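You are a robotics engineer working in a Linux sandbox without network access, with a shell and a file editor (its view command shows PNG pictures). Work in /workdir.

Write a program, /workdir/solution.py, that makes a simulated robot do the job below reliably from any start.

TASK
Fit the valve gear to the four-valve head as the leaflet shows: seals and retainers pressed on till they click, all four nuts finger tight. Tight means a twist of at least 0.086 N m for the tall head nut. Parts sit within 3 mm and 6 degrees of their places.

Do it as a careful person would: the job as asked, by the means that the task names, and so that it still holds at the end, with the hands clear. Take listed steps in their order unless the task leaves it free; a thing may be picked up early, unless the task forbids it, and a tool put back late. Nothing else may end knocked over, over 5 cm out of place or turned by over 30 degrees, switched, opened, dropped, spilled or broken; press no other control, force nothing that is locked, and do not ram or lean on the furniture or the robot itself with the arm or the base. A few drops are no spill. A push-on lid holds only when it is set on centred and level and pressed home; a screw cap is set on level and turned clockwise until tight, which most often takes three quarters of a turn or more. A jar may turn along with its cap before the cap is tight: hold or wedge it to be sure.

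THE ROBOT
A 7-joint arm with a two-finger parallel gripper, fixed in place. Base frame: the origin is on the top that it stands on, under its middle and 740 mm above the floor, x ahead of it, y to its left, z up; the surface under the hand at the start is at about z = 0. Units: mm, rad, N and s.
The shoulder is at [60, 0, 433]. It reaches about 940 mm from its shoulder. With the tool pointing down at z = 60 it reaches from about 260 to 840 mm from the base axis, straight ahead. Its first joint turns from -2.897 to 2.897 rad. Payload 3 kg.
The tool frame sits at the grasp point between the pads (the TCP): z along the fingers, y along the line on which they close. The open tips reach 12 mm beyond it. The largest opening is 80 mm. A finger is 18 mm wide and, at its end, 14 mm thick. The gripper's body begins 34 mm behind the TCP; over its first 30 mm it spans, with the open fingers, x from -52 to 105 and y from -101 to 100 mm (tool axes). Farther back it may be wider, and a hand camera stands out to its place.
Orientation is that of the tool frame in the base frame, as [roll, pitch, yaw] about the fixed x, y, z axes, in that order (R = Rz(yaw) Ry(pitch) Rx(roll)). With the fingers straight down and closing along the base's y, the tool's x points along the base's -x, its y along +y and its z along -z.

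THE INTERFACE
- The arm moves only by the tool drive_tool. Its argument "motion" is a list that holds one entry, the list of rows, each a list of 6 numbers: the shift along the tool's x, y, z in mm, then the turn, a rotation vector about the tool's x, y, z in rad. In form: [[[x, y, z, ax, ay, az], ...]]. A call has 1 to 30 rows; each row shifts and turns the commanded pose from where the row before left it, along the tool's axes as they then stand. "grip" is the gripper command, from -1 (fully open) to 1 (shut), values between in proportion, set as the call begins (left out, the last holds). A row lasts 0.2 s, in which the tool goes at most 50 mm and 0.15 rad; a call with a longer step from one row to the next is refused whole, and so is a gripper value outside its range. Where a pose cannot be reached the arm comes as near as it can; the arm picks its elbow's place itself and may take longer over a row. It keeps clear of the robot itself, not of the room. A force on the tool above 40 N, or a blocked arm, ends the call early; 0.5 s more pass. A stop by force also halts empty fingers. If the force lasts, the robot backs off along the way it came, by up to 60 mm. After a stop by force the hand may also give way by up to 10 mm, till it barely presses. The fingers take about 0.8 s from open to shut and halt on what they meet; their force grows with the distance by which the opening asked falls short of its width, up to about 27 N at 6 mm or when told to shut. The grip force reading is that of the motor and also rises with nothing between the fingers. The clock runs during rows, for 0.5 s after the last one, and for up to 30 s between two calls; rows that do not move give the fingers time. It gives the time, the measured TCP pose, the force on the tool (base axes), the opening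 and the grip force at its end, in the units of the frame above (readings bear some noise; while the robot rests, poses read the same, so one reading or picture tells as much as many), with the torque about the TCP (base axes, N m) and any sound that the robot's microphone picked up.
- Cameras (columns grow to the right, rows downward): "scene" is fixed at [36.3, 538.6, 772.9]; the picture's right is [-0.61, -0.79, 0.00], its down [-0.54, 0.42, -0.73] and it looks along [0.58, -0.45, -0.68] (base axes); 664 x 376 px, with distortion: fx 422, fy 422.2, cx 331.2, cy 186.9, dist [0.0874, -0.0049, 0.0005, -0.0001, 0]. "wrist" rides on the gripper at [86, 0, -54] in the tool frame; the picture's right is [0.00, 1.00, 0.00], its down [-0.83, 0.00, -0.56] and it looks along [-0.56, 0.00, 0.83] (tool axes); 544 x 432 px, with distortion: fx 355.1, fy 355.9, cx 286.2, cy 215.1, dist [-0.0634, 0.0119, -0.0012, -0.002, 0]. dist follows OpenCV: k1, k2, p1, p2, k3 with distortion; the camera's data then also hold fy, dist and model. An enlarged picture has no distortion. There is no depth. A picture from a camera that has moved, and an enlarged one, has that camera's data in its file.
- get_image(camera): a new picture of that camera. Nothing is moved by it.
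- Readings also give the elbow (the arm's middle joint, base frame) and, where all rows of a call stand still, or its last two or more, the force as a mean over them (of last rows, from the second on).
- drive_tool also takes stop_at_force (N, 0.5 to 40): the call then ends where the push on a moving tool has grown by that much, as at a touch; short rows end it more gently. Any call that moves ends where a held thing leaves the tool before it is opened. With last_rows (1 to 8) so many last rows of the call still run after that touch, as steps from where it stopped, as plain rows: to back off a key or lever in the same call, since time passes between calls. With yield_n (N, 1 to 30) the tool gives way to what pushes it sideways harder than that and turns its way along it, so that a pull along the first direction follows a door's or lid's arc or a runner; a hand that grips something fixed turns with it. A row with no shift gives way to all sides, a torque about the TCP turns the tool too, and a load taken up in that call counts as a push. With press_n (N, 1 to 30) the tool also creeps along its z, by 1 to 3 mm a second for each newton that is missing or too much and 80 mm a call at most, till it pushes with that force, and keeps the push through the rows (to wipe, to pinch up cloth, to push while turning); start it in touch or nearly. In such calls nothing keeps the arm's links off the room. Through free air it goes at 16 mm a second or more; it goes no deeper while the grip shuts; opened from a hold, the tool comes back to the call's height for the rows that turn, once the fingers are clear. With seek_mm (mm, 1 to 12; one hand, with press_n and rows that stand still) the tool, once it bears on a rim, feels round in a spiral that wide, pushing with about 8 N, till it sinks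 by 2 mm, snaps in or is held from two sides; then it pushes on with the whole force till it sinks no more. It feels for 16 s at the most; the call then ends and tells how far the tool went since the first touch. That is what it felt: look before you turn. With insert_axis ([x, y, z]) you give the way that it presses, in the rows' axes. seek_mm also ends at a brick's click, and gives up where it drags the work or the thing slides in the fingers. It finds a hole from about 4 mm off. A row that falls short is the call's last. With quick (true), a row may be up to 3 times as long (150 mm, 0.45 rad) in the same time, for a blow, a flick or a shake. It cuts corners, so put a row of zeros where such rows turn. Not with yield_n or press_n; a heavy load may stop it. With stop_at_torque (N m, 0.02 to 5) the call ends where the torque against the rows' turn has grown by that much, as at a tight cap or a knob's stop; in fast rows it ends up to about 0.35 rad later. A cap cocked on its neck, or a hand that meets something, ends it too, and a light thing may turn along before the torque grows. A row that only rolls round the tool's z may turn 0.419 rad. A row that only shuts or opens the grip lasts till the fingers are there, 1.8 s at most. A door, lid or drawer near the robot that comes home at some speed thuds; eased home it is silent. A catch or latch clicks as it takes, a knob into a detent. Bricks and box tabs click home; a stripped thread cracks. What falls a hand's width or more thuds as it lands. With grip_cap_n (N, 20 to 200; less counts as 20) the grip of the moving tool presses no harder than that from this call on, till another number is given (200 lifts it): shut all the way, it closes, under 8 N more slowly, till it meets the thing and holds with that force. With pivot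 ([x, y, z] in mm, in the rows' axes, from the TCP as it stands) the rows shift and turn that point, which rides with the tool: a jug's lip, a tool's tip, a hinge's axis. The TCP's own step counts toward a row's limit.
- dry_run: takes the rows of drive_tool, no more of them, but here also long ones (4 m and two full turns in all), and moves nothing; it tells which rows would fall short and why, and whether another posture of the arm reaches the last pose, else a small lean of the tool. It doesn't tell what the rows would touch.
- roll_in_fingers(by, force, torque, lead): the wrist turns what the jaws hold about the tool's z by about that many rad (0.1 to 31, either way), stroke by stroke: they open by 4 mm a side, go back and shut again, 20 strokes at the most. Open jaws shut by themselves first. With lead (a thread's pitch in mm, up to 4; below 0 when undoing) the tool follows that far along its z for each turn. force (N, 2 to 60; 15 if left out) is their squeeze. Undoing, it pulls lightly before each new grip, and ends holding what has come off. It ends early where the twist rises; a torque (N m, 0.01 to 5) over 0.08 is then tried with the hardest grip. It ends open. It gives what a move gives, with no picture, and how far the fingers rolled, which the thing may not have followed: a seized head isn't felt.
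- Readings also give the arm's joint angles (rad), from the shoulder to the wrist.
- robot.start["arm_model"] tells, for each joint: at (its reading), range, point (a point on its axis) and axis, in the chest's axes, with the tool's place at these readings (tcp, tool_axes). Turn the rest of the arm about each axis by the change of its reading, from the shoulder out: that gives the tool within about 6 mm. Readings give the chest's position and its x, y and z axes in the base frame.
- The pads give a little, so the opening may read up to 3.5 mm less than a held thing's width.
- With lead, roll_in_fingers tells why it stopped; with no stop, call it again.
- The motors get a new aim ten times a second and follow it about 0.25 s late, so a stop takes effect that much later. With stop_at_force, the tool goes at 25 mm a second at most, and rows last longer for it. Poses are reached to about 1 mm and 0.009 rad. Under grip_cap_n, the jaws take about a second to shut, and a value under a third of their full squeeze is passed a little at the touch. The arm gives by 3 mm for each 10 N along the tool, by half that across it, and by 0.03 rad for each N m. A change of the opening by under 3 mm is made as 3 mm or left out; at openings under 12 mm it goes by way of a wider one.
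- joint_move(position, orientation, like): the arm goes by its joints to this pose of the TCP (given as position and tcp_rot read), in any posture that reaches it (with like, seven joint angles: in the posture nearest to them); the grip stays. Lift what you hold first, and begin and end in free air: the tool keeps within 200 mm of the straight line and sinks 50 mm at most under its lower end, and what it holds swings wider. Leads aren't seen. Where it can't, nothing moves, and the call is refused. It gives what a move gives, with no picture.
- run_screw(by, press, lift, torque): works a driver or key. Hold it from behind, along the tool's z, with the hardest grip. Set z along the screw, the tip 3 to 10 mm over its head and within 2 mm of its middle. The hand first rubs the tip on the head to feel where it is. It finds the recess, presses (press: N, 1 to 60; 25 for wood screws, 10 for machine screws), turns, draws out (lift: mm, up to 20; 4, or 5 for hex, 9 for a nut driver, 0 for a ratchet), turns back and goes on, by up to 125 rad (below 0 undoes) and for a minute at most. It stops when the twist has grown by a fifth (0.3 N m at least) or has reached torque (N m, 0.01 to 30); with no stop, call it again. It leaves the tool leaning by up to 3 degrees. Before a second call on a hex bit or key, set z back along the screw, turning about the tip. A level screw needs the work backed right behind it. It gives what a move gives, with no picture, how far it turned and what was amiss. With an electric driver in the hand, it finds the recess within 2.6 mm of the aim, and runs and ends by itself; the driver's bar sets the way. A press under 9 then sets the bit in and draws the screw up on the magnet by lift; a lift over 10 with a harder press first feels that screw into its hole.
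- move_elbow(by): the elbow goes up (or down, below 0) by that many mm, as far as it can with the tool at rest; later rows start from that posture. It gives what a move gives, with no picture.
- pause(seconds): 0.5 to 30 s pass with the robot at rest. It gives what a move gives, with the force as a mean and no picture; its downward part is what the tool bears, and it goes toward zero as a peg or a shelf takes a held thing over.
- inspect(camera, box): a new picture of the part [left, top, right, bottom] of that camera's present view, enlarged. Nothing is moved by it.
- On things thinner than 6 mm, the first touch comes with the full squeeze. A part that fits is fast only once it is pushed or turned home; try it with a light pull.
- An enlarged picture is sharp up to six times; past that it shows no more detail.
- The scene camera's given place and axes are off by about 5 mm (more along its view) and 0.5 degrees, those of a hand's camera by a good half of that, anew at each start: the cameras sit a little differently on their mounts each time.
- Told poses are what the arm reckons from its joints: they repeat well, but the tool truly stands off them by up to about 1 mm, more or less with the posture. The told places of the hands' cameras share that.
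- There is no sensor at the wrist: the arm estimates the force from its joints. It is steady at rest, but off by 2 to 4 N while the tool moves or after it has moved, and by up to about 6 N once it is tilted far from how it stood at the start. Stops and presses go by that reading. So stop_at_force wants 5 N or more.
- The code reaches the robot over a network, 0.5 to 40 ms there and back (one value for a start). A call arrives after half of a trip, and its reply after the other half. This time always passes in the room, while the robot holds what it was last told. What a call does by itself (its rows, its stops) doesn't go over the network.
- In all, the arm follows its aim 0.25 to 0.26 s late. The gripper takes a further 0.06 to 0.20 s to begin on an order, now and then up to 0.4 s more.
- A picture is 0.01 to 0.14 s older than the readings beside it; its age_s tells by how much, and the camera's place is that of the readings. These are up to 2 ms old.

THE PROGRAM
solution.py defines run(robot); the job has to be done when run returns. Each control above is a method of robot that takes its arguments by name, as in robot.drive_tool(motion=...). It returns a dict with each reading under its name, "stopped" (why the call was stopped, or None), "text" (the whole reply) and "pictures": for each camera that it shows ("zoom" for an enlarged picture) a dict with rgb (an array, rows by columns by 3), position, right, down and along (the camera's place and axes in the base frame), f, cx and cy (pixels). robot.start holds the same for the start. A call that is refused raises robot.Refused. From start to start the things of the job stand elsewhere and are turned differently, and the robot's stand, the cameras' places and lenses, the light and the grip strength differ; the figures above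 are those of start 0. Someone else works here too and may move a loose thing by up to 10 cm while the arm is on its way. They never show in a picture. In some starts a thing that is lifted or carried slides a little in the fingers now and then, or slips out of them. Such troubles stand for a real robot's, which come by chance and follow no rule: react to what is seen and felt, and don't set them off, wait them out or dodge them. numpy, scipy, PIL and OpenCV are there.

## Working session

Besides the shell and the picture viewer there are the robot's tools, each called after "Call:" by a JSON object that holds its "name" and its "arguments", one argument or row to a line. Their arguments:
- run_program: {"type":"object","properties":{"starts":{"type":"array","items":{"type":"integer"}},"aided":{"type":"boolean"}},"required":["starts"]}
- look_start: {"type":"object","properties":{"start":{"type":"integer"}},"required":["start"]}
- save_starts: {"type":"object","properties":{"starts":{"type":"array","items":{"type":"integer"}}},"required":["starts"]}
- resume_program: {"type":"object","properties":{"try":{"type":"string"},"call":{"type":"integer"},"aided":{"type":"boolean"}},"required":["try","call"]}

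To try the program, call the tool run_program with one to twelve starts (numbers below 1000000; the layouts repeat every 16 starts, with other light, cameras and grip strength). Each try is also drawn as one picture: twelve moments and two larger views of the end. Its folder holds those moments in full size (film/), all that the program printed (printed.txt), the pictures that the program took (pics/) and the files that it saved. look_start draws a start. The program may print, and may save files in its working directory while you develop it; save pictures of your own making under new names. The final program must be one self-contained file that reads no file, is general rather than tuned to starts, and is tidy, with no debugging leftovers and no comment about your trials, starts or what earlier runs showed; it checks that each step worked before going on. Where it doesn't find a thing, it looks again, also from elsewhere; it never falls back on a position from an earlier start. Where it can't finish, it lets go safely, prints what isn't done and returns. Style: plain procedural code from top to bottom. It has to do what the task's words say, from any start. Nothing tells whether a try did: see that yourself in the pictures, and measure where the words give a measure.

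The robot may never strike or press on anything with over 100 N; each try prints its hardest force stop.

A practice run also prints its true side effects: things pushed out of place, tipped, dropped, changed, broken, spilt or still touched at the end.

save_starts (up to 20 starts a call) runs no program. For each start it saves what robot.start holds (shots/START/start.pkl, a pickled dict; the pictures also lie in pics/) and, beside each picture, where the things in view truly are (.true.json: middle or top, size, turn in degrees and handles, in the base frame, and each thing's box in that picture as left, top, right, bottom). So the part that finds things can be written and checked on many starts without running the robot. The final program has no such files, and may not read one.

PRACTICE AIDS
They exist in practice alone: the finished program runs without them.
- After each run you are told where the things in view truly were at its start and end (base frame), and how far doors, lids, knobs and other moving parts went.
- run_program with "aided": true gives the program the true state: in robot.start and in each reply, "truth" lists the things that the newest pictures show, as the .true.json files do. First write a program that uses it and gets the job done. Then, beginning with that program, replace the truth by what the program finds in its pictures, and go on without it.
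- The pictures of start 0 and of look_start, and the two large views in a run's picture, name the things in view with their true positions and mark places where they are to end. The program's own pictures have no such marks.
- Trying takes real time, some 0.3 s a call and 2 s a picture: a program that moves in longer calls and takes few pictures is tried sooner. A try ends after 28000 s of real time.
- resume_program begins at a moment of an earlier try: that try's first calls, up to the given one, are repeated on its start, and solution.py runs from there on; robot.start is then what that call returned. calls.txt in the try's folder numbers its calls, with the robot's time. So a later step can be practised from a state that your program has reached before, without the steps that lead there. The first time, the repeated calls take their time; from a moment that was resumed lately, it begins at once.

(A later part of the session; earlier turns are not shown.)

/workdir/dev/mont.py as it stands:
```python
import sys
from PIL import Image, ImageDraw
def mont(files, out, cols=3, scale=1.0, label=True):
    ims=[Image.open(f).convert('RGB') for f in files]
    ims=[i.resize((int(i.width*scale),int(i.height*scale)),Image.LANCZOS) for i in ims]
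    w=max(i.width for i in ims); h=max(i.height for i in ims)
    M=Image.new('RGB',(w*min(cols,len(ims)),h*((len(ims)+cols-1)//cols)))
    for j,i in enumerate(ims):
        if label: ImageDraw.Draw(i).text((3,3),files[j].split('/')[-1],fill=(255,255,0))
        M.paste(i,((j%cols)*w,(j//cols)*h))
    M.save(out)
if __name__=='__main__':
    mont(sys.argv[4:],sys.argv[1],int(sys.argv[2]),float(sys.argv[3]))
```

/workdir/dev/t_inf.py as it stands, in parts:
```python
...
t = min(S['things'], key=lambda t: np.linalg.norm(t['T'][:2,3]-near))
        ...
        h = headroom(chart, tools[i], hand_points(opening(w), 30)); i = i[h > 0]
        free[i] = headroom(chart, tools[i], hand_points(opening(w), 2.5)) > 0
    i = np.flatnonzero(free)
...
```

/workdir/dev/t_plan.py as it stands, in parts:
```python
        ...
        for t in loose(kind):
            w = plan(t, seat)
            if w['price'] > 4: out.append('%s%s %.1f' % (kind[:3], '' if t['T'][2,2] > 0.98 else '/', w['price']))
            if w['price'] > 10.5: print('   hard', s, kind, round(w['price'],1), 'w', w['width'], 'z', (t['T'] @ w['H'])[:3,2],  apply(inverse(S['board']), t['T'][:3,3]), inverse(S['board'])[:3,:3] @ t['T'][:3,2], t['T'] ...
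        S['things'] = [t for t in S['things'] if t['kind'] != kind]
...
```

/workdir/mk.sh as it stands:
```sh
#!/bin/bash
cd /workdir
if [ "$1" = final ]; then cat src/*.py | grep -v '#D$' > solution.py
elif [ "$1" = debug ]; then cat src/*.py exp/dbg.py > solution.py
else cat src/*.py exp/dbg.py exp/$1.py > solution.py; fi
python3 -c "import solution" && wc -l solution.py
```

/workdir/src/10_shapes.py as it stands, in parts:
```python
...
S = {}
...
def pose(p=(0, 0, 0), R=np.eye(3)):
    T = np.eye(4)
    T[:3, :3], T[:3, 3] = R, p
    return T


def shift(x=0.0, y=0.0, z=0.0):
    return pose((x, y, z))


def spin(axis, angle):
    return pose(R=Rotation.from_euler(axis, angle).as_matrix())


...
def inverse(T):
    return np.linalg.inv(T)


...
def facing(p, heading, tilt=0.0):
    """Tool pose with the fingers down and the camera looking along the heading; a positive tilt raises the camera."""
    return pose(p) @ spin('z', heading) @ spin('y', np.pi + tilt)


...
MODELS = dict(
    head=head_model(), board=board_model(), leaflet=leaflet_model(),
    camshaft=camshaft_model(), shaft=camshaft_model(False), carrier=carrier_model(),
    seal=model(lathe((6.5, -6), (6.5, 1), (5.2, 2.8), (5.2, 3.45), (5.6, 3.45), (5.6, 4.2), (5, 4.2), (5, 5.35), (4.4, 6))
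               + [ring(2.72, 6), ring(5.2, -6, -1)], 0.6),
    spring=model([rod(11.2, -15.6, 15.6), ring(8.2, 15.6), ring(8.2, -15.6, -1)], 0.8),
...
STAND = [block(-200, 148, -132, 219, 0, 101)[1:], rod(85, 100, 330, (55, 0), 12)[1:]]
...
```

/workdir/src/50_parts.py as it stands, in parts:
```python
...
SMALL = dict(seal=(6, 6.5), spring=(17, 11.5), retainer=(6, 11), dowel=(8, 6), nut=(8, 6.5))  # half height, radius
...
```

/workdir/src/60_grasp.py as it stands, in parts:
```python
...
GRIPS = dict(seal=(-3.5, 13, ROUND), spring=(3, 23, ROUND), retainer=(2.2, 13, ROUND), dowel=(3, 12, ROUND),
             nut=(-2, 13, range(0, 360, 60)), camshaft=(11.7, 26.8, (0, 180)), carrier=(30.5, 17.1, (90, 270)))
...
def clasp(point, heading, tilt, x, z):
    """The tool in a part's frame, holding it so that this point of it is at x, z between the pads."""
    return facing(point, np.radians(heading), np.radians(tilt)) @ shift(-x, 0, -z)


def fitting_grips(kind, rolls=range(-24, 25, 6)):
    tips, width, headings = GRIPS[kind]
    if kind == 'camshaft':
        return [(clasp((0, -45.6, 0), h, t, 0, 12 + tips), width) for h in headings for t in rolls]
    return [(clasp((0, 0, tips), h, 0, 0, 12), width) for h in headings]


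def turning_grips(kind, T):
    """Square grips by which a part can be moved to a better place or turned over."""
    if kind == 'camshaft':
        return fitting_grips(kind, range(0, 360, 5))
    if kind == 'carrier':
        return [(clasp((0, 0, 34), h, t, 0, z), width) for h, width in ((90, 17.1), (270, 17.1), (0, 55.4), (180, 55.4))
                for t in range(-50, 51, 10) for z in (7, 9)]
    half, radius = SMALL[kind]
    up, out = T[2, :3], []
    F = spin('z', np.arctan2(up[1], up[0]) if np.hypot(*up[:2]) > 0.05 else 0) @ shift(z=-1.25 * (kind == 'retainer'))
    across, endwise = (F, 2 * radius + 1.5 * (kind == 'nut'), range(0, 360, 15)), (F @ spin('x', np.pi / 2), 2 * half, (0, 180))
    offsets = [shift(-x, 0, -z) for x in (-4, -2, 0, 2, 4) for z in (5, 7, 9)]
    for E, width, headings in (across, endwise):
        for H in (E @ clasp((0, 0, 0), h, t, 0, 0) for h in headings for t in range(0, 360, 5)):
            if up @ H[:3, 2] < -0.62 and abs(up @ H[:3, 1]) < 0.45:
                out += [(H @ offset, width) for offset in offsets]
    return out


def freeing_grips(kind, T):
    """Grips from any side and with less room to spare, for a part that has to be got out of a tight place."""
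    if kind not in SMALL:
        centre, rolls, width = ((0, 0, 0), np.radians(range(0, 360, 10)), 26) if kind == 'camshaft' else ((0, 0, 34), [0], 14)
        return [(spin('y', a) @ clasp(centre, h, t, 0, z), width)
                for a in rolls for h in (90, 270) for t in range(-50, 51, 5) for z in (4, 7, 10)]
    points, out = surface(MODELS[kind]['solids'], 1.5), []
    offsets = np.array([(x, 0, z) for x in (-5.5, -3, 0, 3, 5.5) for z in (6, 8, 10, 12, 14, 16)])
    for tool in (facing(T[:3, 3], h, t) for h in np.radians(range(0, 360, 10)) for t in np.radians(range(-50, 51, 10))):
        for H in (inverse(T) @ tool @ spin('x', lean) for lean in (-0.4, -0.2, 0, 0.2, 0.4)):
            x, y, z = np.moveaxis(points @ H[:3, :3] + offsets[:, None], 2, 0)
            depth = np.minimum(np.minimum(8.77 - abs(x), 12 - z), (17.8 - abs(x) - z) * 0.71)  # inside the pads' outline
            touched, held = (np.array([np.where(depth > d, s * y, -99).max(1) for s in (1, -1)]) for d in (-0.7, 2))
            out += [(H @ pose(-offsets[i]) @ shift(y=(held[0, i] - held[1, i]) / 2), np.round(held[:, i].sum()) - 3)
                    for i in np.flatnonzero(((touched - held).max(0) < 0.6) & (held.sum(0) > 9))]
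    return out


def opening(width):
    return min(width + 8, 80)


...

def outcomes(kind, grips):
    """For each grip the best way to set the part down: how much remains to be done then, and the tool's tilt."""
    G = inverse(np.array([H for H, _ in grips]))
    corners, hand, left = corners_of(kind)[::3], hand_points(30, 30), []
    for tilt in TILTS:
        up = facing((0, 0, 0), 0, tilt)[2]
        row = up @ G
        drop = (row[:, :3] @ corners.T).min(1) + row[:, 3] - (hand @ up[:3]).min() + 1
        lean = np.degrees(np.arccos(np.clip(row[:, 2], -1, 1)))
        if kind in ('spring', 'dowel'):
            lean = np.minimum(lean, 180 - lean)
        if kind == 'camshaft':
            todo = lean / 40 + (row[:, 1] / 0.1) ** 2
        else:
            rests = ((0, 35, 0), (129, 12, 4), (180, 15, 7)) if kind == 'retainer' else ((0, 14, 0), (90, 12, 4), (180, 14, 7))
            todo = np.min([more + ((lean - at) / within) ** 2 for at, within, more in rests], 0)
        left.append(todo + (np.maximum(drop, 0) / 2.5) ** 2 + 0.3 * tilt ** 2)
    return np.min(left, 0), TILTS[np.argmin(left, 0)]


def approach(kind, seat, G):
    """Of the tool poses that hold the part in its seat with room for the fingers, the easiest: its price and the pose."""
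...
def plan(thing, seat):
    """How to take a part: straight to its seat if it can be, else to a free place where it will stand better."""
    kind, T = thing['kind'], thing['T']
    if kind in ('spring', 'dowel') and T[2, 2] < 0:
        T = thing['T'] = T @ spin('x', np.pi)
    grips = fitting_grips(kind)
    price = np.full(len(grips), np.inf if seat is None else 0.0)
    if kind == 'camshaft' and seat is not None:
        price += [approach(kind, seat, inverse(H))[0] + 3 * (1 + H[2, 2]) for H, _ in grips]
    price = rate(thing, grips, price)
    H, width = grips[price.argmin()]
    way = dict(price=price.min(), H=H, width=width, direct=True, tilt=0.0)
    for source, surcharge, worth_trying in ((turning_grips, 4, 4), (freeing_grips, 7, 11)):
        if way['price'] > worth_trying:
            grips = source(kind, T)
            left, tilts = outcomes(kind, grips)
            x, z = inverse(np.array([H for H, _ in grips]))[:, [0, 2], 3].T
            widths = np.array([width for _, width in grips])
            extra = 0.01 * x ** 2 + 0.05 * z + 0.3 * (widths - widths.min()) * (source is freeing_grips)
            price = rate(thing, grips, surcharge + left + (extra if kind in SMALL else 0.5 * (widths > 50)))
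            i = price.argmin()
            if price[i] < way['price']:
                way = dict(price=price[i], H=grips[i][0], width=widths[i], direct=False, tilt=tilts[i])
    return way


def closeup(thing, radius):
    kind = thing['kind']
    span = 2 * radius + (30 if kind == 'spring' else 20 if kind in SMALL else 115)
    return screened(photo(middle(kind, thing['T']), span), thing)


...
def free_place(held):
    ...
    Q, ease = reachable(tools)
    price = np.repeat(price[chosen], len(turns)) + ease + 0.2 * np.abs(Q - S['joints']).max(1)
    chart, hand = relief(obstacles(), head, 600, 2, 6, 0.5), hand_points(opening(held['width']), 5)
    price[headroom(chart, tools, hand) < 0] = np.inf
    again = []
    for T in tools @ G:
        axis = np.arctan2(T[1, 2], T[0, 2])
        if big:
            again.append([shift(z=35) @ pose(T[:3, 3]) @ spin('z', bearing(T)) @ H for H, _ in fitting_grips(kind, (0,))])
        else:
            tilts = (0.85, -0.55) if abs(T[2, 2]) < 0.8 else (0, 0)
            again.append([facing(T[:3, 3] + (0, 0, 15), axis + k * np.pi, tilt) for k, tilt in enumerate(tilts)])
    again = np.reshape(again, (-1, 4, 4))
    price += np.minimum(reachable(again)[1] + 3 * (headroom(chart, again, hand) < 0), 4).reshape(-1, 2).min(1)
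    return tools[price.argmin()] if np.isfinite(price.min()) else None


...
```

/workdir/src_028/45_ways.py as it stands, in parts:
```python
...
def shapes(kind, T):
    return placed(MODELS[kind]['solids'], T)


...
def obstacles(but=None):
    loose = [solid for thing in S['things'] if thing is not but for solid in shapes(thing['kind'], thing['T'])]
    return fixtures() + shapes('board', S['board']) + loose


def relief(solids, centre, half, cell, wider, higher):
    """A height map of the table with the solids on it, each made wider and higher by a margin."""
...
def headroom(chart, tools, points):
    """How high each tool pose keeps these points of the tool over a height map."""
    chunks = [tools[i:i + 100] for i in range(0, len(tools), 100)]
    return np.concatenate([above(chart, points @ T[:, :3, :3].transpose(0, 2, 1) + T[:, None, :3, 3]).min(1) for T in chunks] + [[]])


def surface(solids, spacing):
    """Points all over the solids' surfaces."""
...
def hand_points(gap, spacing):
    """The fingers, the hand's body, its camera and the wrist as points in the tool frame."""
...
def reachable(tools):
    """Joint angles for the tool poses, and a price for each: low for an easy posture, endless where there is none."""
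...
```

```bash
cd /workdir && python3 - <<'EOF'
p='src/60_grasp.py'; s=open(p).read()
s=s.replace("for x in (-5.5, -3, 0, 3, 5.5) for z in (6, 8, 10, 12, 14, 16)])","for x in range(-9, 10, 3) for z in (6, 8, *range(10, 18))])")
s=s.replace("""            out += [(H @ pose(-offsets[i]) @ shift(y=(held[0, i] - held[1, i]) / 2), np.round(held[:, i].sum()) - 3)
""","""            out += [(H @ pose((0, (held[0, i] - held[1, i]) / 2, 0) - offsets[i]), np.round(held[:, i].sum()) - 3)
""")
open(p,'w').write(s)
EOF
./mk.sh debug && cd dev && time python3 t_plan.py 3 7 8 11
```

```text
1638 solution.py
   hard 3 seal 13.2 w 12.0 z [-0.  0. -1.] [-163.67  143.24    6.5 ] [-0.68  0.73  0.  ] [603.83 116.56   6.5 ]
   hard 3 dowel inf w 12 z [ 0.  0. -1.] [269.61 146.18   8.  ] [0. 0. 1.] [170.55 113.67   8.  ]
3 20 sea/ 13.2, sea 4.5, ret 4.5, dow inf, car 4.9, nut/ 8.4, nut/ 5.0, nut/ 5.2, nut/ 8.5 | cpu 15
   hard 7 nut 13.3 w 13.0 z [ 0.47  0.25 -0.85] [ -3.8  103.59  18.5 ] [ 0.74 -0.67  0.  ] [ 106.87 -444.02   18.5 ]
   hard 7 nut 12.7 w 12.0 z [-0.64  0.14 -0.75] [  29.08 -167.28    6.5 ] [ 0.61  0.79 -0.  ] [ 377.74 -411.13    6.5 ]
7 19 sea 4.8, sea 4.6, spr/ 8.3, ret 10.4, dow/ 8.6, car 4.8, nut 5.0, nut/ 8.9, nut/ 13.3, nut/ 12.7 | cpu 18
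   hard 8 retainer inf w 13 z [-0. -0. -1.] [-290.17 -164.07    6.  ] [-0. -0.  1.] [780.76 423.96   6.  ]
   hard 8 nut 13.3 w 13.0 z [-0.17  0.3  -0.94] [ -7.57 103.07  18.5 ] [-0.79 -0.61  0.  ] [498.09 156.89  18.5 ]
8 19 sea 4.5, spr/ 8.3, ret inf, ret 4.9, car 4.8, nut/ 8.4, nut/ 8.7, nut/ 13.3, nut/ 5.0 | cpu 14
   hard 11 retainer 13.0 w 15.0 z [ 0.52  0.07 -0.85] [-336.11 -168.82    6.  ] [0. 0. 1.] [ 817.99 -352.4     6.  ]
   hard 11 nut 14.6 w 16.0 z [-0.41  0.49 -0.77] [370.13 -40.02   6.5 ] [-0.46 -0.89  0.  ] [227.13  55.34   6.5 ]
11 20 spr/ 8.3, ret 13.0, ret 4.6, ret 5.3, cam 7.4, car 4.7, nut/ 8.9, nut/ 8.5, nut/ 9.8, nut/ 14.6 | cpu 16
real	0m58.847s
user	1m2.996s
sys	0m0.428s
```

```bash
cd /workdir/dev && cat >> t_inf.py <<'EOF'
grips = freeing_grips(t['kind'], t['T'])
tools = t['T'] @ np.array([H for H,_ in grips]); widths = np.array([w for _,w in grips])
ok = tools[:,2,2] < -0.62
Rs, first, same = np.unique(tools[:, :3, :3].reshape(-1, 9).round(2), axis=0, return_index=True, return_inverse=True)
reach = reachable(tools[first])[1][same.ravel()]
ok &= np.isfinite(reach); print('reachable', ok.sum())
for name, solids in (('all', obstacles(t)), ('board', shapes('board', S['board'])), ('stand', STAND), ('own', [])):
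    heights, corner, cell = relief(solids, t['T'][:3,3], 260, 1, 0.6, 1.0)
    chart = np.maximum(heights, own), corner, cell
    h = np.full(len(tools), -999.)
    for w in set(widths):
        i = np.flatnonzero(ok & (widths == w)); h[i] = headroom(chart, tools[i], hand_points(opening(w), 4))
    for j in np.argsort(-h)[:4]: print(name, round(h[j],2), widths[j], tools[j,:3,2], tools[j,:3,1], inverse(grips[j][0])[:3,3])
EOF
for a in "3 170 114" "8 781 424"; do python3 t_inf.py $a | cut -c1-200 | tail -17; done
```

```text
reachable 3496
all -13.13 8.0 [-0.52 -0.11 -0.85] [ 0.07  0.98 -0.17] [-9.    1.08 15.  ]
all -14.75 8.0 [-0.52 -0.11 -0.85] [-0.07 -0.98  0.17] [ 9.   -1.08 15.  ]
all -15.67 9.0 [-0.52 -0.11 -0.85] [-0.07 -0.98  0.17] [ 9.   -1.28 14.  ]
all -15.67 9.0 [-0.52 -0.11 -0.85] [ 0.07  0.98 -0.17] [-9.    1.28 14.  ]
board 7.5 8.0 [-0.42 -0.33 -0.85] [-0.8   0.58  0.17] [-9.   -1.08 15.  ]
board 7.2 8.0 [-0.4  -0.52 -0.75] [-0.88  0.46  0.15] [-9.   -0.93 15.  ]
board 6.6 9.0 [-0.42 -0.33 -0.85] [-0.8   0.58  0.17] [-9.   -1.28 14.  ]
board 6.48 9.0 [-0.4  -0.52 -0.75] [-0.88  0.46  0.15] [-9.   -1.13 14.  ]
stand 12.12 9.0 [-0.64  0.   -0.77] [0. 1. 0.] [-9.    0.08 16.  ]
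stand 12.12 9.0 [-0.63 -0.11 -0.77] [-0.17  0.98  0.  ] [-9.    0.06 16.  ]
stand 11.36 9.0 [-0.63 -0.11 -0.77] [-0.17  0.98  0.  ] [-9.  0. 15.]
stand 11.36 9.0 [-0.64  0.   -0.77] [0. 1. 0.] [-9.  0. 15.]
own 12.12 9.0 [-0.6  -0.22 -0.77] [-0.34  0.94  0.  ] [-9.    0.03 16.  ]
own 12.12 9.0 [-0.56 -0.32 -0.77] [-0.5   0.87  0.  ] [-9.  0. 16.]
own 12.12 9.0 [-0.64  0.   -0.77] [0. 1. 0.] [-9.    0.08 16.  ]
own 12.12 9.0 [-0.63 -0.11 -0.77] [-0.17  0.98  0.  ] [-9.    0.06 16.  ]
reachable 2462
all 0.33 10.0 [ 0.25  0.43 -0.87] [-0.87  0.5   0.  ] [ 9. -0. 14.]
all 0.21 15.0 [ 0.42  0.33 -0.85] [ 0.8  -0.58  0.17] [-9.    1.48 10.  ]
all 0.17 14.0 [ 0.34  0.19 -0.92] [-0.81  0.55 -0.19] [ 9.   -1.48 11.  ]
all -0.17 10.0 [ 0.49  0.45 -0.75] [ 0.78 -0.6   0.15] [-9.   -0.88 13.  ]
board 0.33 10.0 [ 0.25  0.43 -0.87] [-0.87  0.5   0.  ] [ 9. -0. 14.]
board 0.21 15.0 [ 0.42  0.33 -0.85] [ 0.8  -0.58  0.17] [-9.    1.48 10.  ]
board 0.17 14.0 [ 0.34  0.19 -0.92] [-0.81  0.55 -0.19] [ 9.   -1.48 11.  ]
board -0.17 10.0 [ 0.49  0.45 -0.75] [ 0.78 -0.6   0.15] [-9.   -0.88 13.  ]
stand 3.2 18.0 [ 0.63  0.11 -0.77] [ 0.17 -0.98 -0.  ] [-3.   -0.02 12.  ]
stand 3.2 18.0 [ 0.64 -0.   -0.77] [-0. -1. -0.] [-3.    0.05 12.  ]
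stand 3.2 18.0 [ 0.6   0.22 -0.77] [ 0.34 -0.94 -0.  ] [-3.   -0.09 12.  ]
stand 2.74 10.0 [ 0.49  0.41 -0.77] [ 0.64 -0.77 -0.  ] [-9.  0. 14.]
own 3.2 18.0 [ 0.63  0.11 -0.77] [ 0.17 -0.98 -0.  ] [-3.   -0.02 12.  ]
own 3.2 18.0 [ 0.64 -0.   -0.77] [-0. -1. -0.] [-3.    0.05 12.  ]
own 3.2 18.0 [ 0.6   0.22 -0.77] [ 0.34 -0.94 -0.  ] [-3.   -0.09 12.  ]
own 2.74 10.0 [ 0.49  0.41 -0.77] [ 0.64 -0.77 -0.  ] [-9.  0. 14.]
```

```bash
cd /workdir && python3 - <<'EOF'
p='src/60_grasp.py'; s=open(p).read()
a=s.index("def fitting_grips"); b=s.index("def outcomes")
new='''def fitting_grips(kind, rolls=range(-24, 25, 6)):
    """The grips by which a part goes into its seat. A grip is the tool's pose in the part's frame, a width and a price."""
    tips, width, headings = GRIPS[kind]
    if kind == 'camshaft':
        return [(clasp((0, -45.6, 0), h, t, 0, 12 + tips), width, 0) for h in headings for t in rolls]
    return [(clasp((0, 0, tips), h, 0, 0, 12), width, 0) for h in headings]


def turning_grips(kind, T):
    """Square grips by which a part can be moved to a better place or turned over."""
    if kind == 'camshaft':
        return [(H, width, 4) for H, width, _ in fitting_grips(kind, range(0, 360, 5))]
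    if kind == 'carrier':
        return [(clasp((0, 0, 34), h, t, 0, z), *((17.1, 4) if h % 180 else (55.4, 4.5)))
                for h in (0, 90, 180, 270) for t in range(-50, 51, 10) for z in (7, 9)]
    half, radius = SMALL[kind]
    up, out = T[2, :3], []
    F = spin('z', np.arctan2(up[1], up[0]) if np.hypot(*up[:2]) > 0.05 else 0) @ shift(z=-1.25 * (kind == 'retainer'))
    across, endwise = (F, 2 * radius + 1.5 * (kind == 'nut'), range(0, 360, 15)), (F @ spin('x', np.pi / 2), 2 * half, (0, 180))
    offsets = [(shift(-x, 0, -z), 4 + 0.01 * x ** 2 + 0.05 * z) for x in (-4, -2, 0, 2, 4) for z in (5, 7, 9)]
    for E, width, headings in (across, endwise):
        for H in (E @ clasp((0, 0, 0), h, t, 0, 0) for h in headings for t in range(0, 360, 5)):
            if up @ H[:3, 2] < -0.62 and abs(up @ H[:3, 1]) < 0.45:
                out += [(H @ offset, width, price) for offset, price in offsets]
    return out


def freeing_grips(kind, T):
    """Grips from any side and with less room to spare, for a part that has to be got out of a tight place."""
    if kind not in SMALL:
        centre, rolls, width = ((0, 0, 0), np.radians(range(0, 360, 10)), 26) if kind == 'camshaft' else ((0, 0, 34), [0], 14)
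        return [(spin('y', a) @ clasp(centre, h, t, 0, z), width, 7)
                for a in rolls for h in (90, 270) for t in range(-50, 51, 5) for z in (4, 7, 10)]
    points, out = surface(MODELS[kind]['solids'], 1.5), []
    offsets = np.array([(x, 0, z) for x in range(-9, 10, 3) for z in (6, 8, *range(10, 18))])
    for tool in (facing(T[:3, 3], h, t) for h in np.radians(range(0, 360, 10)) for t in np.radians(range(-50, 51, 10))):
        for H in (inverse(T) @ tool @ spin('x', lean) for lean in (-0.4, -0.2, 0, 0.2, 0.4)):
            x, y, z = np.moveaxis(points @ H[:3, :3] + offsets[:, None], 2, 0)
            depth = np.minimum(np.minimum(8.77 - abs(x), 12 - z), (17.8 - abs(x) - z) * 0.71)  # inside the pads' outline
            sides = np.where(depth > -0.7, [y, -y], -99)
            extent = sides.max(2)
            touching = sides > extent[..., None] - 0.4
            hold = (touching * depth).max(2).min(0)
            contacts = (touching * (x + 1j * z)).sum(2) / touching.sum(2)
            price = 6 + 5 / np.maximum(hold, 1) + 0.2 * abs(contacts[0] - contacts[1])
            out += [(H @ pose((0, (extent[0, i] - extent[1, i]) / 2, 0) - offsets[i]), round(extent[:, i].sum()) - 3, price[i])
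                    for i in np.flatnonzero((hold > 2) & (extent.sum(0) > 10))]
    return out


def opening(width):
    return min(width + 8, 80)


def rate(thing, grips, price):
    """The price of each grip, with what it takes to reach it and how near it comes to other things."""
    T, (tools, widths, own_price) = thing['T'], map(np.array, zip(*grips))
    tools = T @ tools
    price = np.where(tools[:, 2, 2] < -0.62, price + own_price + 6 * tools[:, 2, 1] ** 2, np.inf)
    for failed in thing['failed']:
        price += 3.0 * (np.sum(tools[:, :3, :3] * failed[:3, :3], (1, 2)) > 2.9)
    others, own = obstacles(thing), relief(shapes(thing['kind'], T), T[:3, 3], 260, 1, 0.3, 0)[0]
    for margin, spacing, fine in ((0, 30, np.inf), (0, 2.5, np.inf), (0.7, 2.5, 3), (2, 2.5, 2), (4, 2.5, 0.8), (7, 2.5, 0.3)):
        heights, corner, cell = relief(others, T[:3, 3], 260, 1, margin, min(margin + 0.3, 1.0))
        chart = np.maximum(heights, own), corner, cell
        for width in set(widths[np.isfinite(price)]):
            i = np.flatnonzero(np.isfinite(price) & (widths == width))
            price[i[headroom(chart, tools[i], hand_points(opening(width), spacing)) <= 0]] += fine
        i = np.flatnonzero(np.isfinite(price))
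        if spacing == 30 and len(i):
            _, first, same = np.unique(tools[i, :3, :3].reshape(-1, 9).round(2), axis=0, return_index=True, return_inverse=True)
            reach, over = (reachable(shift(z=z) @ tools[i[first]])[1] for z in (0, 45))
            price[i] += (reach + 0.3 * np.minimum(over, 5))[same.ravel()]
        elif len(i):
            price[price > price.min() + min(fine, 6) + 0.1] = np.inf
    return price


'''
s=s[:a]+new+s[b:]
s=s.replace("G = inverse(np.array([H for H, _ in grips]))\n    corners, hand","G = inverse(np.array([grip[0] for grip in grips]))\n    corners, hand")
a=s.index("    grips = fitting_grips(kind)\n"); b=s.index("def closeup")
new='''    way = dict(price=np.inf)
    if seat is not None:
        grips, price = fitting_grips(kind), 0.0
        if kind == 'camshaft':
            price = np.array([approach(kind, seat, inverse(H))[0] + 3 * (1 + H[2, 2]) for H, _, _ in grips])
        price = rate(thing, grips, price)
        H, width, _ = grips[price.argmin()]
        way = dict(price=price.min(), H=H, width=width, direct=True, tilt=0.0)
    for source, worth_trying in ((turning_grips, 4), (freeing_grips, 11)):
        if way['price'] > worth_trying:
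            grips = source(kind, T)
            left, tilts = outcomes(kind, grips)
            price = rate(thing, grips, left)
            H, width, _ = grips[price.argmin()]
            if price.min() < way['price']:
                way = dict(price=price.min(), H=H, width=width, direct=False, tilt=tilts[price.argmin()])
    return way if np.isfinite(way['price']) else None


'''
s=s[:a]+new+s[b:]
s=s.replace("for H, _ in fitting_grips(kind, (0,))","for H, _, _ in fitting_grips(kind, (0,))")
open(p,'w').write(s)
p='dev/t_plan.py'; s=open(p).read()
s=s.replace("w = plan(t, seat)","w = plan(t, seat) or dict(price=np.inf, width=0, H=np.eye(4))")
s=s.replace("t['T'][:3,2], t['T'][:3,3])","t['T'][:3,2], t['T'][:3,3], 'G', inverse(w['H'])[:3,3])")
open(p,'w').write(s)
EOF
./mk.sh debug && cd dev && (time python3 t_plan.py 0 1 2 3 4 5 6 7 > /tmp/a.txt) & (cd /workdir/dev; sleep 3; python3 t_plan.py 8 9 10 11 12 13 14 15 > /tmp/b.txt); wait; cat /tmp/a.txt /tmp/b.txt
```

```text
1642 solution.py
   hard 0 nut 12.1 w 19 z [-0.64  0.   -0.77] [338.02 -70.35  18.5 ] [ 0.65 -0.76 -0.  ] [201.21  80.9   18.5 ] G [-3.    0.21  8.  ]
0 20 sea 4.9, sea 4.5, sea 4.5, spr 4.4, dow 4.7, car 4.7, nut/ 12.1, nut/ 8.6, nut/ 5.2, nut/ 5.1 | cpu 13
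1 20 sea 4.6, sea 4.9, sea 5.3, ret 4.8, ret 5.7, cam/ 4.9, car 4.3, nut/ 5.2, nut/ 8.5, nut/ 9.7, nut/ 5.0 | cpu 8
   hard 2 seal 11.2 w 13 z [-0.   -0.17 -0.98] [  55.56 -163.93    6.5 ] [ 0.8 -0.6  0. ] [484.66 374.24   6.5 ] G [3.   0.63 8.  ]
   hard 2 spring 10.6 w 16 z [ 0.5   0.   -0.87] [-277.57 -161.29   11.5 ] [-1.  0.  0.] [817.8 371.9  11.5] G [ 9.  0. 12.]
2 19 sea/ 11.2, sea 4.8, spr 4.5, spr/ 10.6, ret/ 7.9, nut/ 5.4, nut/ 8.5, nut/ 5.0, nut/ 5.2 | cpu 23
   hard 3 seal 11.1 w 13 z [-0.  0. -1.] [-163.67  143.24    6.5 ] [-0.68  0.73  0.  ] [603.83 116.56   6.5 ] G [-3.   -0.77  8.  ]
   hard 3 dowel inf w 0 z [-0. -0.  1.] [269.61 146.18   8.  ] [0. 0. 1.] [170.55 113.67   8.  ] G [0. 0. 0.]
3 20 sea/ 11.1, sea 4.5, ret 4.5, dow inf, car 4.9, nut/ 8.4, nut/ 5.0, nut/ 5.2, nut/ 8.5 | cpu 16
4 19 sea 4.8, ret/ 8.5, cam/ 7.2, car 4.8, nut/ 5.2, nut 4.4, nut/ 5.3, nut/ 8.4 | cpu 7
5 19 sea 4.5, sea 6.0, spr/ 8.3, spr/ 8.5, ret 4.8, ret 4.8, car 4.7, nut/ 8.4, nut/ 5.5, nut/ 8.7, nut/ 4.9 | cpu 7
6 20 car 4.9, nut/ 5.7, nut/ 8.8, nut/ 5.0, nut/ 9.0 | cpu 6
   hard 7 nut 11.5 w 19 z [ 0.17  0.   -0.98] [ -3.8  103.59  18.5 ] [ 0.74 -0.67  0.  ] [ 106.87 -444.02   18.5 ] G [-3.    0.21  8.  ]
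   hard 7 nut 11.4 w 13 z [ 0.15 -0.09 -0.98] [  29.08 -167.28    6.5 ] [ 0.61  0.79 -0.  ] [ 377.74 -411.13    6.5 ] G [9.   0.86 6.  ]
7 19 sea 4.7, sea 4.6, spr/ 8.3, ret 10.3, dow/ 8.6, car 4.8, nut 5.0, nut/ 8.9, nut/ 11.5, nut/ 11.4 | cpu 21
   hard 8 retainer inf w 0 z [0. 0. 1.] [-290.17 -164.07    6.  ] [-0. -0.  1.] [780.76 423.96   6.  ] G [0. 0. 0.]
   hard 8 nut 11.6 w 13 z [-0.41  0.49 -0.77] [ -7.57 103.07  18.5 ] [-0.79 -0.61  0.  ] [498.09 156.89  18.5 ] G [ 6.   -0.06 15.  ]
8 19 sea 4.5, spr/ 8.3, ret inf, ret 5.0, car 4.8, nut/ 8.4, nut/ 8.7, nut/ 11.6, nut/ 5.0 | cpu 18
9 20 sea 4.6, sea 4.8, spr/ 5.5, ret/ 8.6, dow/ 5.1, car 4.8, nut/ 5.2, nut/ 8.4, nut/ 9.2, nut/ 5.0 | cpu 8
10 19 sea 4.7, spr 4.5, spr/ 8.9, ret 5.1, cam/ 5.7, nut/ 8.4, nut/ 10.4, nut/ 6.5 | cpu 12
   hard 11 retainer 12.2 w 15 z [ 0.52  0.07 -0.85] [-336.11 -168.82    6.  ] [0. 0. 1.] [ 817.99 -352.4     6.  ] G [-6.    1.74 12.  ]
   hard 11 nut 12.4 w 19 z [-0.43  0.25 -0.87] [370.13 -40.02   6.5 ] [-0.46 -0.89  0.  ] [227.13  55.34   6.5 ] G [-3.    0.21  8.  ]
11 20 spr/ 8.3, ret 12.2, ret 4.7, ret 5.4, cam 7.4, car 4.7, nut/ 8.9, nut/ 8.5, nut/ 9.8, nut/ 12.4 | cpu 18
   hard 12 nut 12.0 w 19 z [-0.17  0.03 -0.98] [132.01  53.47  18.5 ] [ 0.14  0.99 -0.  ] [ 328.69 -106.17   18.5 ] G [ 0.   -0.21  8.  ]
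12 20 spr/ 5.9, ret 4.9, ret 4.7, dow 4.6, car 5.0, nut/ 12.0, nut/ 5.2, nut/ 5.4, nut/ 9.6 | cpu 11
13 19 ret/ 8.5, ret 7.4, ret 4.8, nut/ 8.5, nut/ 5.1, nut/ 5.7, nut/ 9.1 | cpu 6
14 20 sea 5.2, sea/ 8.8, car 5.9, nut/ 8.6, nut/ 8.8, nut/ 6.6, nut/ 8.5 | cpu 6
   hard 15 spring 11.6 w 28 z [ 0.    0.17 -0.98] [ -7.99 169.04  11.5 ] [-1. -0.  0.] [498.   91.   11.5] G [ 9.  0. 17.]
   hard 15 spring 11.4 w 17 z [-0.5   0.   -0.87] [-58.99 157.02  11.5 ] [1.   0.02 0.  ] [549.  103.   11.5] G [ 0.    0.13 17.  ]
15 19 sea 5.1, sea 6.1, spr/ 11.6, spr/ 11.4, ret 9.1, car 4.8, nut/ 8.4, nut/ 8.4, nut/ 8.5 | cpu 23
real	1m41.684s
user	1m40.885s
sys	0m0.824s
```

```bash
cd /workdir && python3 - <<'EOF'
p='src/60_grasp.py'; s=open(p).read()
s=s.replace("""    points, out = surface(MODELS[kind]['solids'], 1.5), []
""","""    ends, out = [np.split(corners, 2) for _, corners in MODELS[kind]['solids']], []
    points = np.concatenate([np.linspace(a, b, int(abs(b - a)[0, 2] / 1.3) + 2).reshape(-1, 3) for a, b in ends])
""")
s=s.replace("""            price = 6 + 5 / np.maximum(hold, 1) + 0.2 * abs(contacts[0] - contacts[1])
            out += [(H @ pose((0, (extent[0, i] - extent[1, i]) / 2, 0) - offsets[i]), round(extent[:, i].sum()) - 3, price[i])
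                    for i in np.flatnonzero((hold > 2) & (extent.sum(0) > 10))]
""","""            width, centre = extent.sum(0), (extent[0] - extent[1]) / 2
            price = 6 + 5 / np.maximum(hold, 1) + 0.2 * abs(contacts[0] - contacts[1]) + 0.3 * abs(width - 2 * min(SMALL[kind]))
            out += [(H @ pose((0, centre[i], 0) - offsets[i]), round(width[i]) - 3, price[i])
                    for i in np.flatnonzero((hold > 2) & (width > 10))]
""")
open(p,'w').write(s)
s=open('dev/t_inf.py').read().replace("H for H,_ in grips","g[0] for g in grips").replace("w for _,w in grips","g[1] for g in grips").replace("260, 1, 0.6, 1.0","260, 1, 0, 0.3").replace("opening(w), 4)","opening(w), 2.5)")
s=s.replace("reach = reachable(tools[first])[1][same.ravel()]","reach = reachable(tools[first])[1][same.ravel()]; print('first G', inverse(grips[first[0]][0])[:3,3])")
open('dev/t_inf.py','w').write(s)
EOF
./mk.sh debug && cd dev && python3 t_inf.py 8 781 424 | cut -c1-200 | tail -18 & (cd /workdir/dev; sleep 3; python3 t_plan.py 2 8 15); wait
```

```text
1644 solution.py
first G [-6.   -0.49  6.  ]
reachable 2156
all 1.03 10 [ 0.25  0.43 -0.87] [-0.87  0.5   0.  ] [ 9. -0. 14.]
all 0.49 10 [ 0.49  0.45 -0.75] [ 0.78 -0.6   0.15] [-9.   -0.64 13.  ]
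all 0.16 10 [ 0.25  0.43 -0.87] [-0.87  0.5   0.  ] [ 9. -0. 13.]
all 0.15 10 [ 0.56  0.35 -0.75] [ 0.67 -0.73  0.15] [-9.   -0.64 13.  ]
board 1.03 10 [ 0.25  0.43 -0.87] [-0.87  0.5   0.  ] [ 9. -0. 14.]
board 0.49 10 [ 0.49  0.45 -0.75] [ 0.78 -0.6   0.15] [-9.   -0.64 13.  ]
board 0.16 10 [ 0.25  0.43 -0.87] [-0.87  0.5   0.  ] [ 9. -0. 13.]
board 0.15 10 [ 0.56  0.35 -0.75] [ 0.67 -0.73  0.15] [-9.   -0.64 13.  ]
stand 3.43 19 [ 0.5  -0.   -0.87] [-0.  1.  0.] [ 3.  0. 11.]
stand 3.43 19 [ 0.38  0.32 -0.87] [-0.64  0.77  0.  ] [ 3.  0. 11.]
stand 3.43 19 [ 0.38  0.32 -0.87] [ 0.64 -0.77 -0.  ] [-3. -0. 11.]
stand 3.43 19 [ 0.43  0.25 -0.87] [-0.5   0.87  0.  ] [ 3.  0. 11.]
own 3.43 19 [ 0.5  -0.   -0.87] [-0.  1.  0.] [ 3.  0. 11.]
own 3.43 19 [ 0.38  0.32 -0.87] [-0.64  0.77  0.  ] [ 3.  0. 11.]
own 3.43 19 [ 0.38  0.32 -0.87] [ 0.64 -0.77 -0.  ] [-3. -0. 11.]
own 3.43 19 [ 0.43  0.25 -0.87] [-0.5   0.87  0.  ] [ 3.  0. 11.]
   hard 2 seal 12.5 w 13 z [-0.   -0.17 -0.98] [  55.56 -163.93    6.5 ] [ 0.8 -0.6  0. ] [484.66 374.24   6.5 ] G [3.   0.63 8.  ]
   hard 2 spring inf w 0 z [1. 0. 0.] [-277.57 -161.29   11.5 ] [-1.  0.  0.] [817.8 371.9  11.5] G [0. 0. 0.]
2 19 sea/ 12.5, sea 4.8, spr 4.5, spr/ inf, ret/ 8.2, nut/ 5.4, nut/ 8.5, nut/ 5.0, nut/ 5.2 | cpu 16
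   hard 8 retainer 16.5 w 10 z [ 0.61  0.25 -0.75] [-290.17 -164.07    6.  ] [-0. -0.  1.] [780.76 423.96   6.  ] G [-9.   -0.64 13.  ]
   hard 8 nut 12.8 w 13 z [-0.41  0.49 -0.77] [ -7.57 103.07  18.5 ] [-0.79 -0.61  0.  ] [498.09 156.89  18.5 ] G [ 6.   -0.06 14.  ]
8 19 sea 4.5, spr/ 8.3, ret 16.5, ret 5.0, car 4.8, nut/ 8.4, nut/ 8.7, nut/ 12.8, nut/ 5.0 | cpu 11
   hard 15 spring 14.1 w 28 z [ 0.    0.17 -0.98] [ -7.99 169.04  11.5 ] [-1. -0.  0.] [498.   91.   11.5] G [ 9.  0. 17.]
   hard 15 spring 14.2 w 28 z [-0.   -0.17 -0.98] [-58.99 157.02  11.5 ] [1.   0.02 0.  ] [549.  103.   11.5] G [ 9.   -0.11 17.  ]
15 19 sea 5.1, sea 6.1, spr/ 14.1, spr/ 14.2, ret 9.4, car 4.8, nut/ 8.4, nut/ 8.4, nut/ 8.5 | cpu 18
```

```bash
cd /workdir && python3 - <<'EOF'
p='src/60_grasp.py'; s=open(p).read()
s=s.replace("extent[..., None] - 0.4","extent[..., None] - 0.5").replace("5 / np.maximum(hold, 1)","6 / np.maximum(hold, 0.1)").replace("(hold > 2) &","(hold > 0.8) &")
open(p,'w').write(s)
EOF
./mk.sh debug && cd dev && python3 t_plan.py 3 7 11 & (cd /workdir/dev; sleep 3; python3 t_plan.py 2 8 15); wait
```

```text
1644 solution.py
   hard 3 seal 12.5 w 13 z [-0.  0. -1.] [-163.67  143.24    6.5 ] [-0.68  0.73  0.  ] [603.83 116.56   6.5 ] G [-3.   -0.77  8.  ]
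   hard 3 dowel inf w 0 z [-0. -0.  1.] [269.61 146.18   8.  ] [0. 0. 1.] [170.55 113.67   8.  ] G [0. 0. 0.]
3 20 sea/ 12.5, sea 4.5, ret 4.5, dow inf, car 4.9, nut/ 8.4, nut/ 5.0, nut/ 5.2, nut/ 8.5 | cpu 17
   hard 7 retainer 10.7 w 10 z [ 0.43 -0.25 -0.87] [-323.14 -168.39    6.  ] [0. 0. 1.] [ 378.85 -763.36    6.  ] G [ 9.  0. 14.]
   hard 7 nut 13.4 w 13 z [ 0.47  0.25 -0.85] [ -3.8  103.59  18.5 ] [ 0.74 -0.67  0.  ] [ 106.87 -444.02   18.5 ] G [ 0.   -0.46 14.  ]
   hard 7 nut 12.7 w 13 z [-0.56  0.32 -0.77] [  29.08 -167.28    6.5 ] [ 0.61  0.79 -0.  ] [ 377.74 -411.13    6.5 ] G [ 3.    0.86 13.  ]
7 19 sea 4.7, sea 4.6, spr/ 8.3, ret 10.7, dow/ 8.6, car 4.8, nut 5.0, nut/ 8.9, nut/ 13.4, nut/ 12.7 | cpu 18
   hard 11 retainer 12.7 w 10 z [ 0.52 -0.4  -0.75] [-336.11 -168.82    6.  ] [0. 0. 1.] [ 817.99 -352.4     6.  ] G [-9.   -0.64 14.  ]
   hard 11 nut 15.4 w 17 z [-0.38  0.32 -0.87] [370.13 -40.02   6.5 ] [-0.46 -0.89  0.  ] [227.13  55.34   6.5 ] G [-3.    1.18 12.  ]
11 20 spr/ 8.3, ret 12.7, ret 4.7, ret 5.4, cam 7.4, car 4.7, nut/ 8.9, nut/ 8.5, nut/ 9.8, nut/ 15.4 | cpu 16
   hard 2 seal 12.6 w 13 z [-0.   -0.17 -0.98] [  55.56 -163.93    6.5 ] [ 0.8 -0.6  0. ] [484.66 374.24   6.5 ] G [3.   0.63 8.  ]
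   hard 2 spring 14.2 w 18 z [ 0.77 -0.   -0.64] [-277.57 -161.29   11.5 ] [-1.  0.  0.] [817.8 371.9  11.5] G [-6. -0. 17.]
2 19 sea/ 12.6, sea 4.8, spr 4.5, spr/ 14.2, ret/ 8.6, nut/ 5.4, nut/ 8.5, nut/ 5.0, nut/ 5.2 | cpu 21
   hard 8 retainer 12.7 w 10 z [ 0.61  0.25 -0.75] [-290.17 -164.07    6.  ] [-0. -0.  1.] [780.76 423.96   6.  ] G [-9.   -0.64 14.  ]
   hard 8 nut 12.9 w 13 z [-0.41  0.49 -0.77] [ -7.57 103.07  18.5 ] [-0.79 -0.61  0.  ] [498.09 156.89  18.5 ] G [ 6.   -0.06 14.  ]
8 19 sea 4.5, spr/ 8.3, ret 12.7, ret 5.0, car 4.8, nut/ 8.4, nut/ 8.7, nut/ 12.9, nut/ 5.0 | cpu 15
   hard 15 spring 14.3 w 28 z [ 0.    0.17 -0.98] [ -7.99 169.04  11.5 ] [-1. -0.  0.] [498.   91.   11.5] G [ 9.  0. 17.]
   hard 15 spring 14.4 w 34 z [ 0.   -0.09 -1.  ] [-58.99 157.02  11.5 ] [1.   0.02 0.  ] [549.  103.   11.5] G [ 2. -0.  5.]
15 19 sea 5.1, sea 6.1, spr/ 14.3, spr/ 14.4, ret 9.8, car 4.8, nut/ 8.4, nut/ 8.4, nut/ 8.5 | cpu 24
```

```bash
cd /workdir && ls runs/028_start*/*_in_*.jpg | sed 's/.*_in_//; s/.jpg//' | sort | tr '\n' ' '; cat dev/t_in.py; python3 dev/mont.py /tmp/m.png 4 0.6 $(ls runs/028_start*/*_in_seal*.jpg | awk 'NR%6==0' | head -4) $(ls runs/028_start*/*_in_spring*.jpg | awk 'NR%5==0' | head -4) $(ls runs/028_start*/*_in_ret*.jpg | awk 'NR%5==0' | head -2) $(ls runs/028_start*/*_in_nut*.jpg | head -1) $(ls runs/028_start*/*_in_dow*.jpg | head -1)
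```

```text
camshaft_71 camshaft_77 carrier_67 carrier_69 dowel_76 dowel_85 dowel_91 dowel_93 nut_83 nut_86 nut_86 nut_86 nut_90 nut_91 nut_91 nut_92 retainer_90 retainer_91 retainer_92 retainer_92 retainer_92 retainer_93 retainer_93 retainer_96 seal_40 seal_41 seal_43 seal_43 seal_44 seal_44 seal_44 seal_44 seal_44 seal_45 seal_45 seal_46 seal_46 seal_46 seal_46 seal_46 seal_47 seal_47 seal_47 seal_47 seal_48 seal_48 seal_48 seal_48 seal_48 seal_48 seal_49 seal_49 seal_49 seal_49 seal_49 seal_50 seal_50 seal_50 seal_50 seal_50 seal_50 seal_50 seal_50 seal_50 seal_51 seal_51 seal_51 seal_51 seal_51 seal_51 seal_51 seal_51 seal_51 seal_52 seal_52 seal_53 seal_54 seal_54 seal_54 seal_55 seal_56 seal_58 spring_57 spring_58 spring_58 spring_59 spring_59 spring_59 spring_60 spring_60 spring_61 spring_62 spring_63 spring_63 spring_64 spring_66 spring_66 spring_67 from off import *
for f in ['runs/029_start10/d0006_020_nut_90.pkl','runs/029_start10/d0082_033_ex_nut_80.pkl','runs/029_start15/d0008_021_nut_78.pkl','runs/029_start15/d0114_042_ex_nut_91.pkl']:
    pic, poses = load(f); p = poses[0][:3,3]
    print(f, p, [(t['kind'], t['T'][:3,3]) for t in S['things'] if np.linalg.norm(t['T'][:3,3]-p) < 40])
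    screened(pic)
    for planes, c in pic['screens']:
        d = (planes[:, :3] @ p - planes[:, 3]).max()
        if d < 2: print('   ', d, c.min(0), c.max(0))
```

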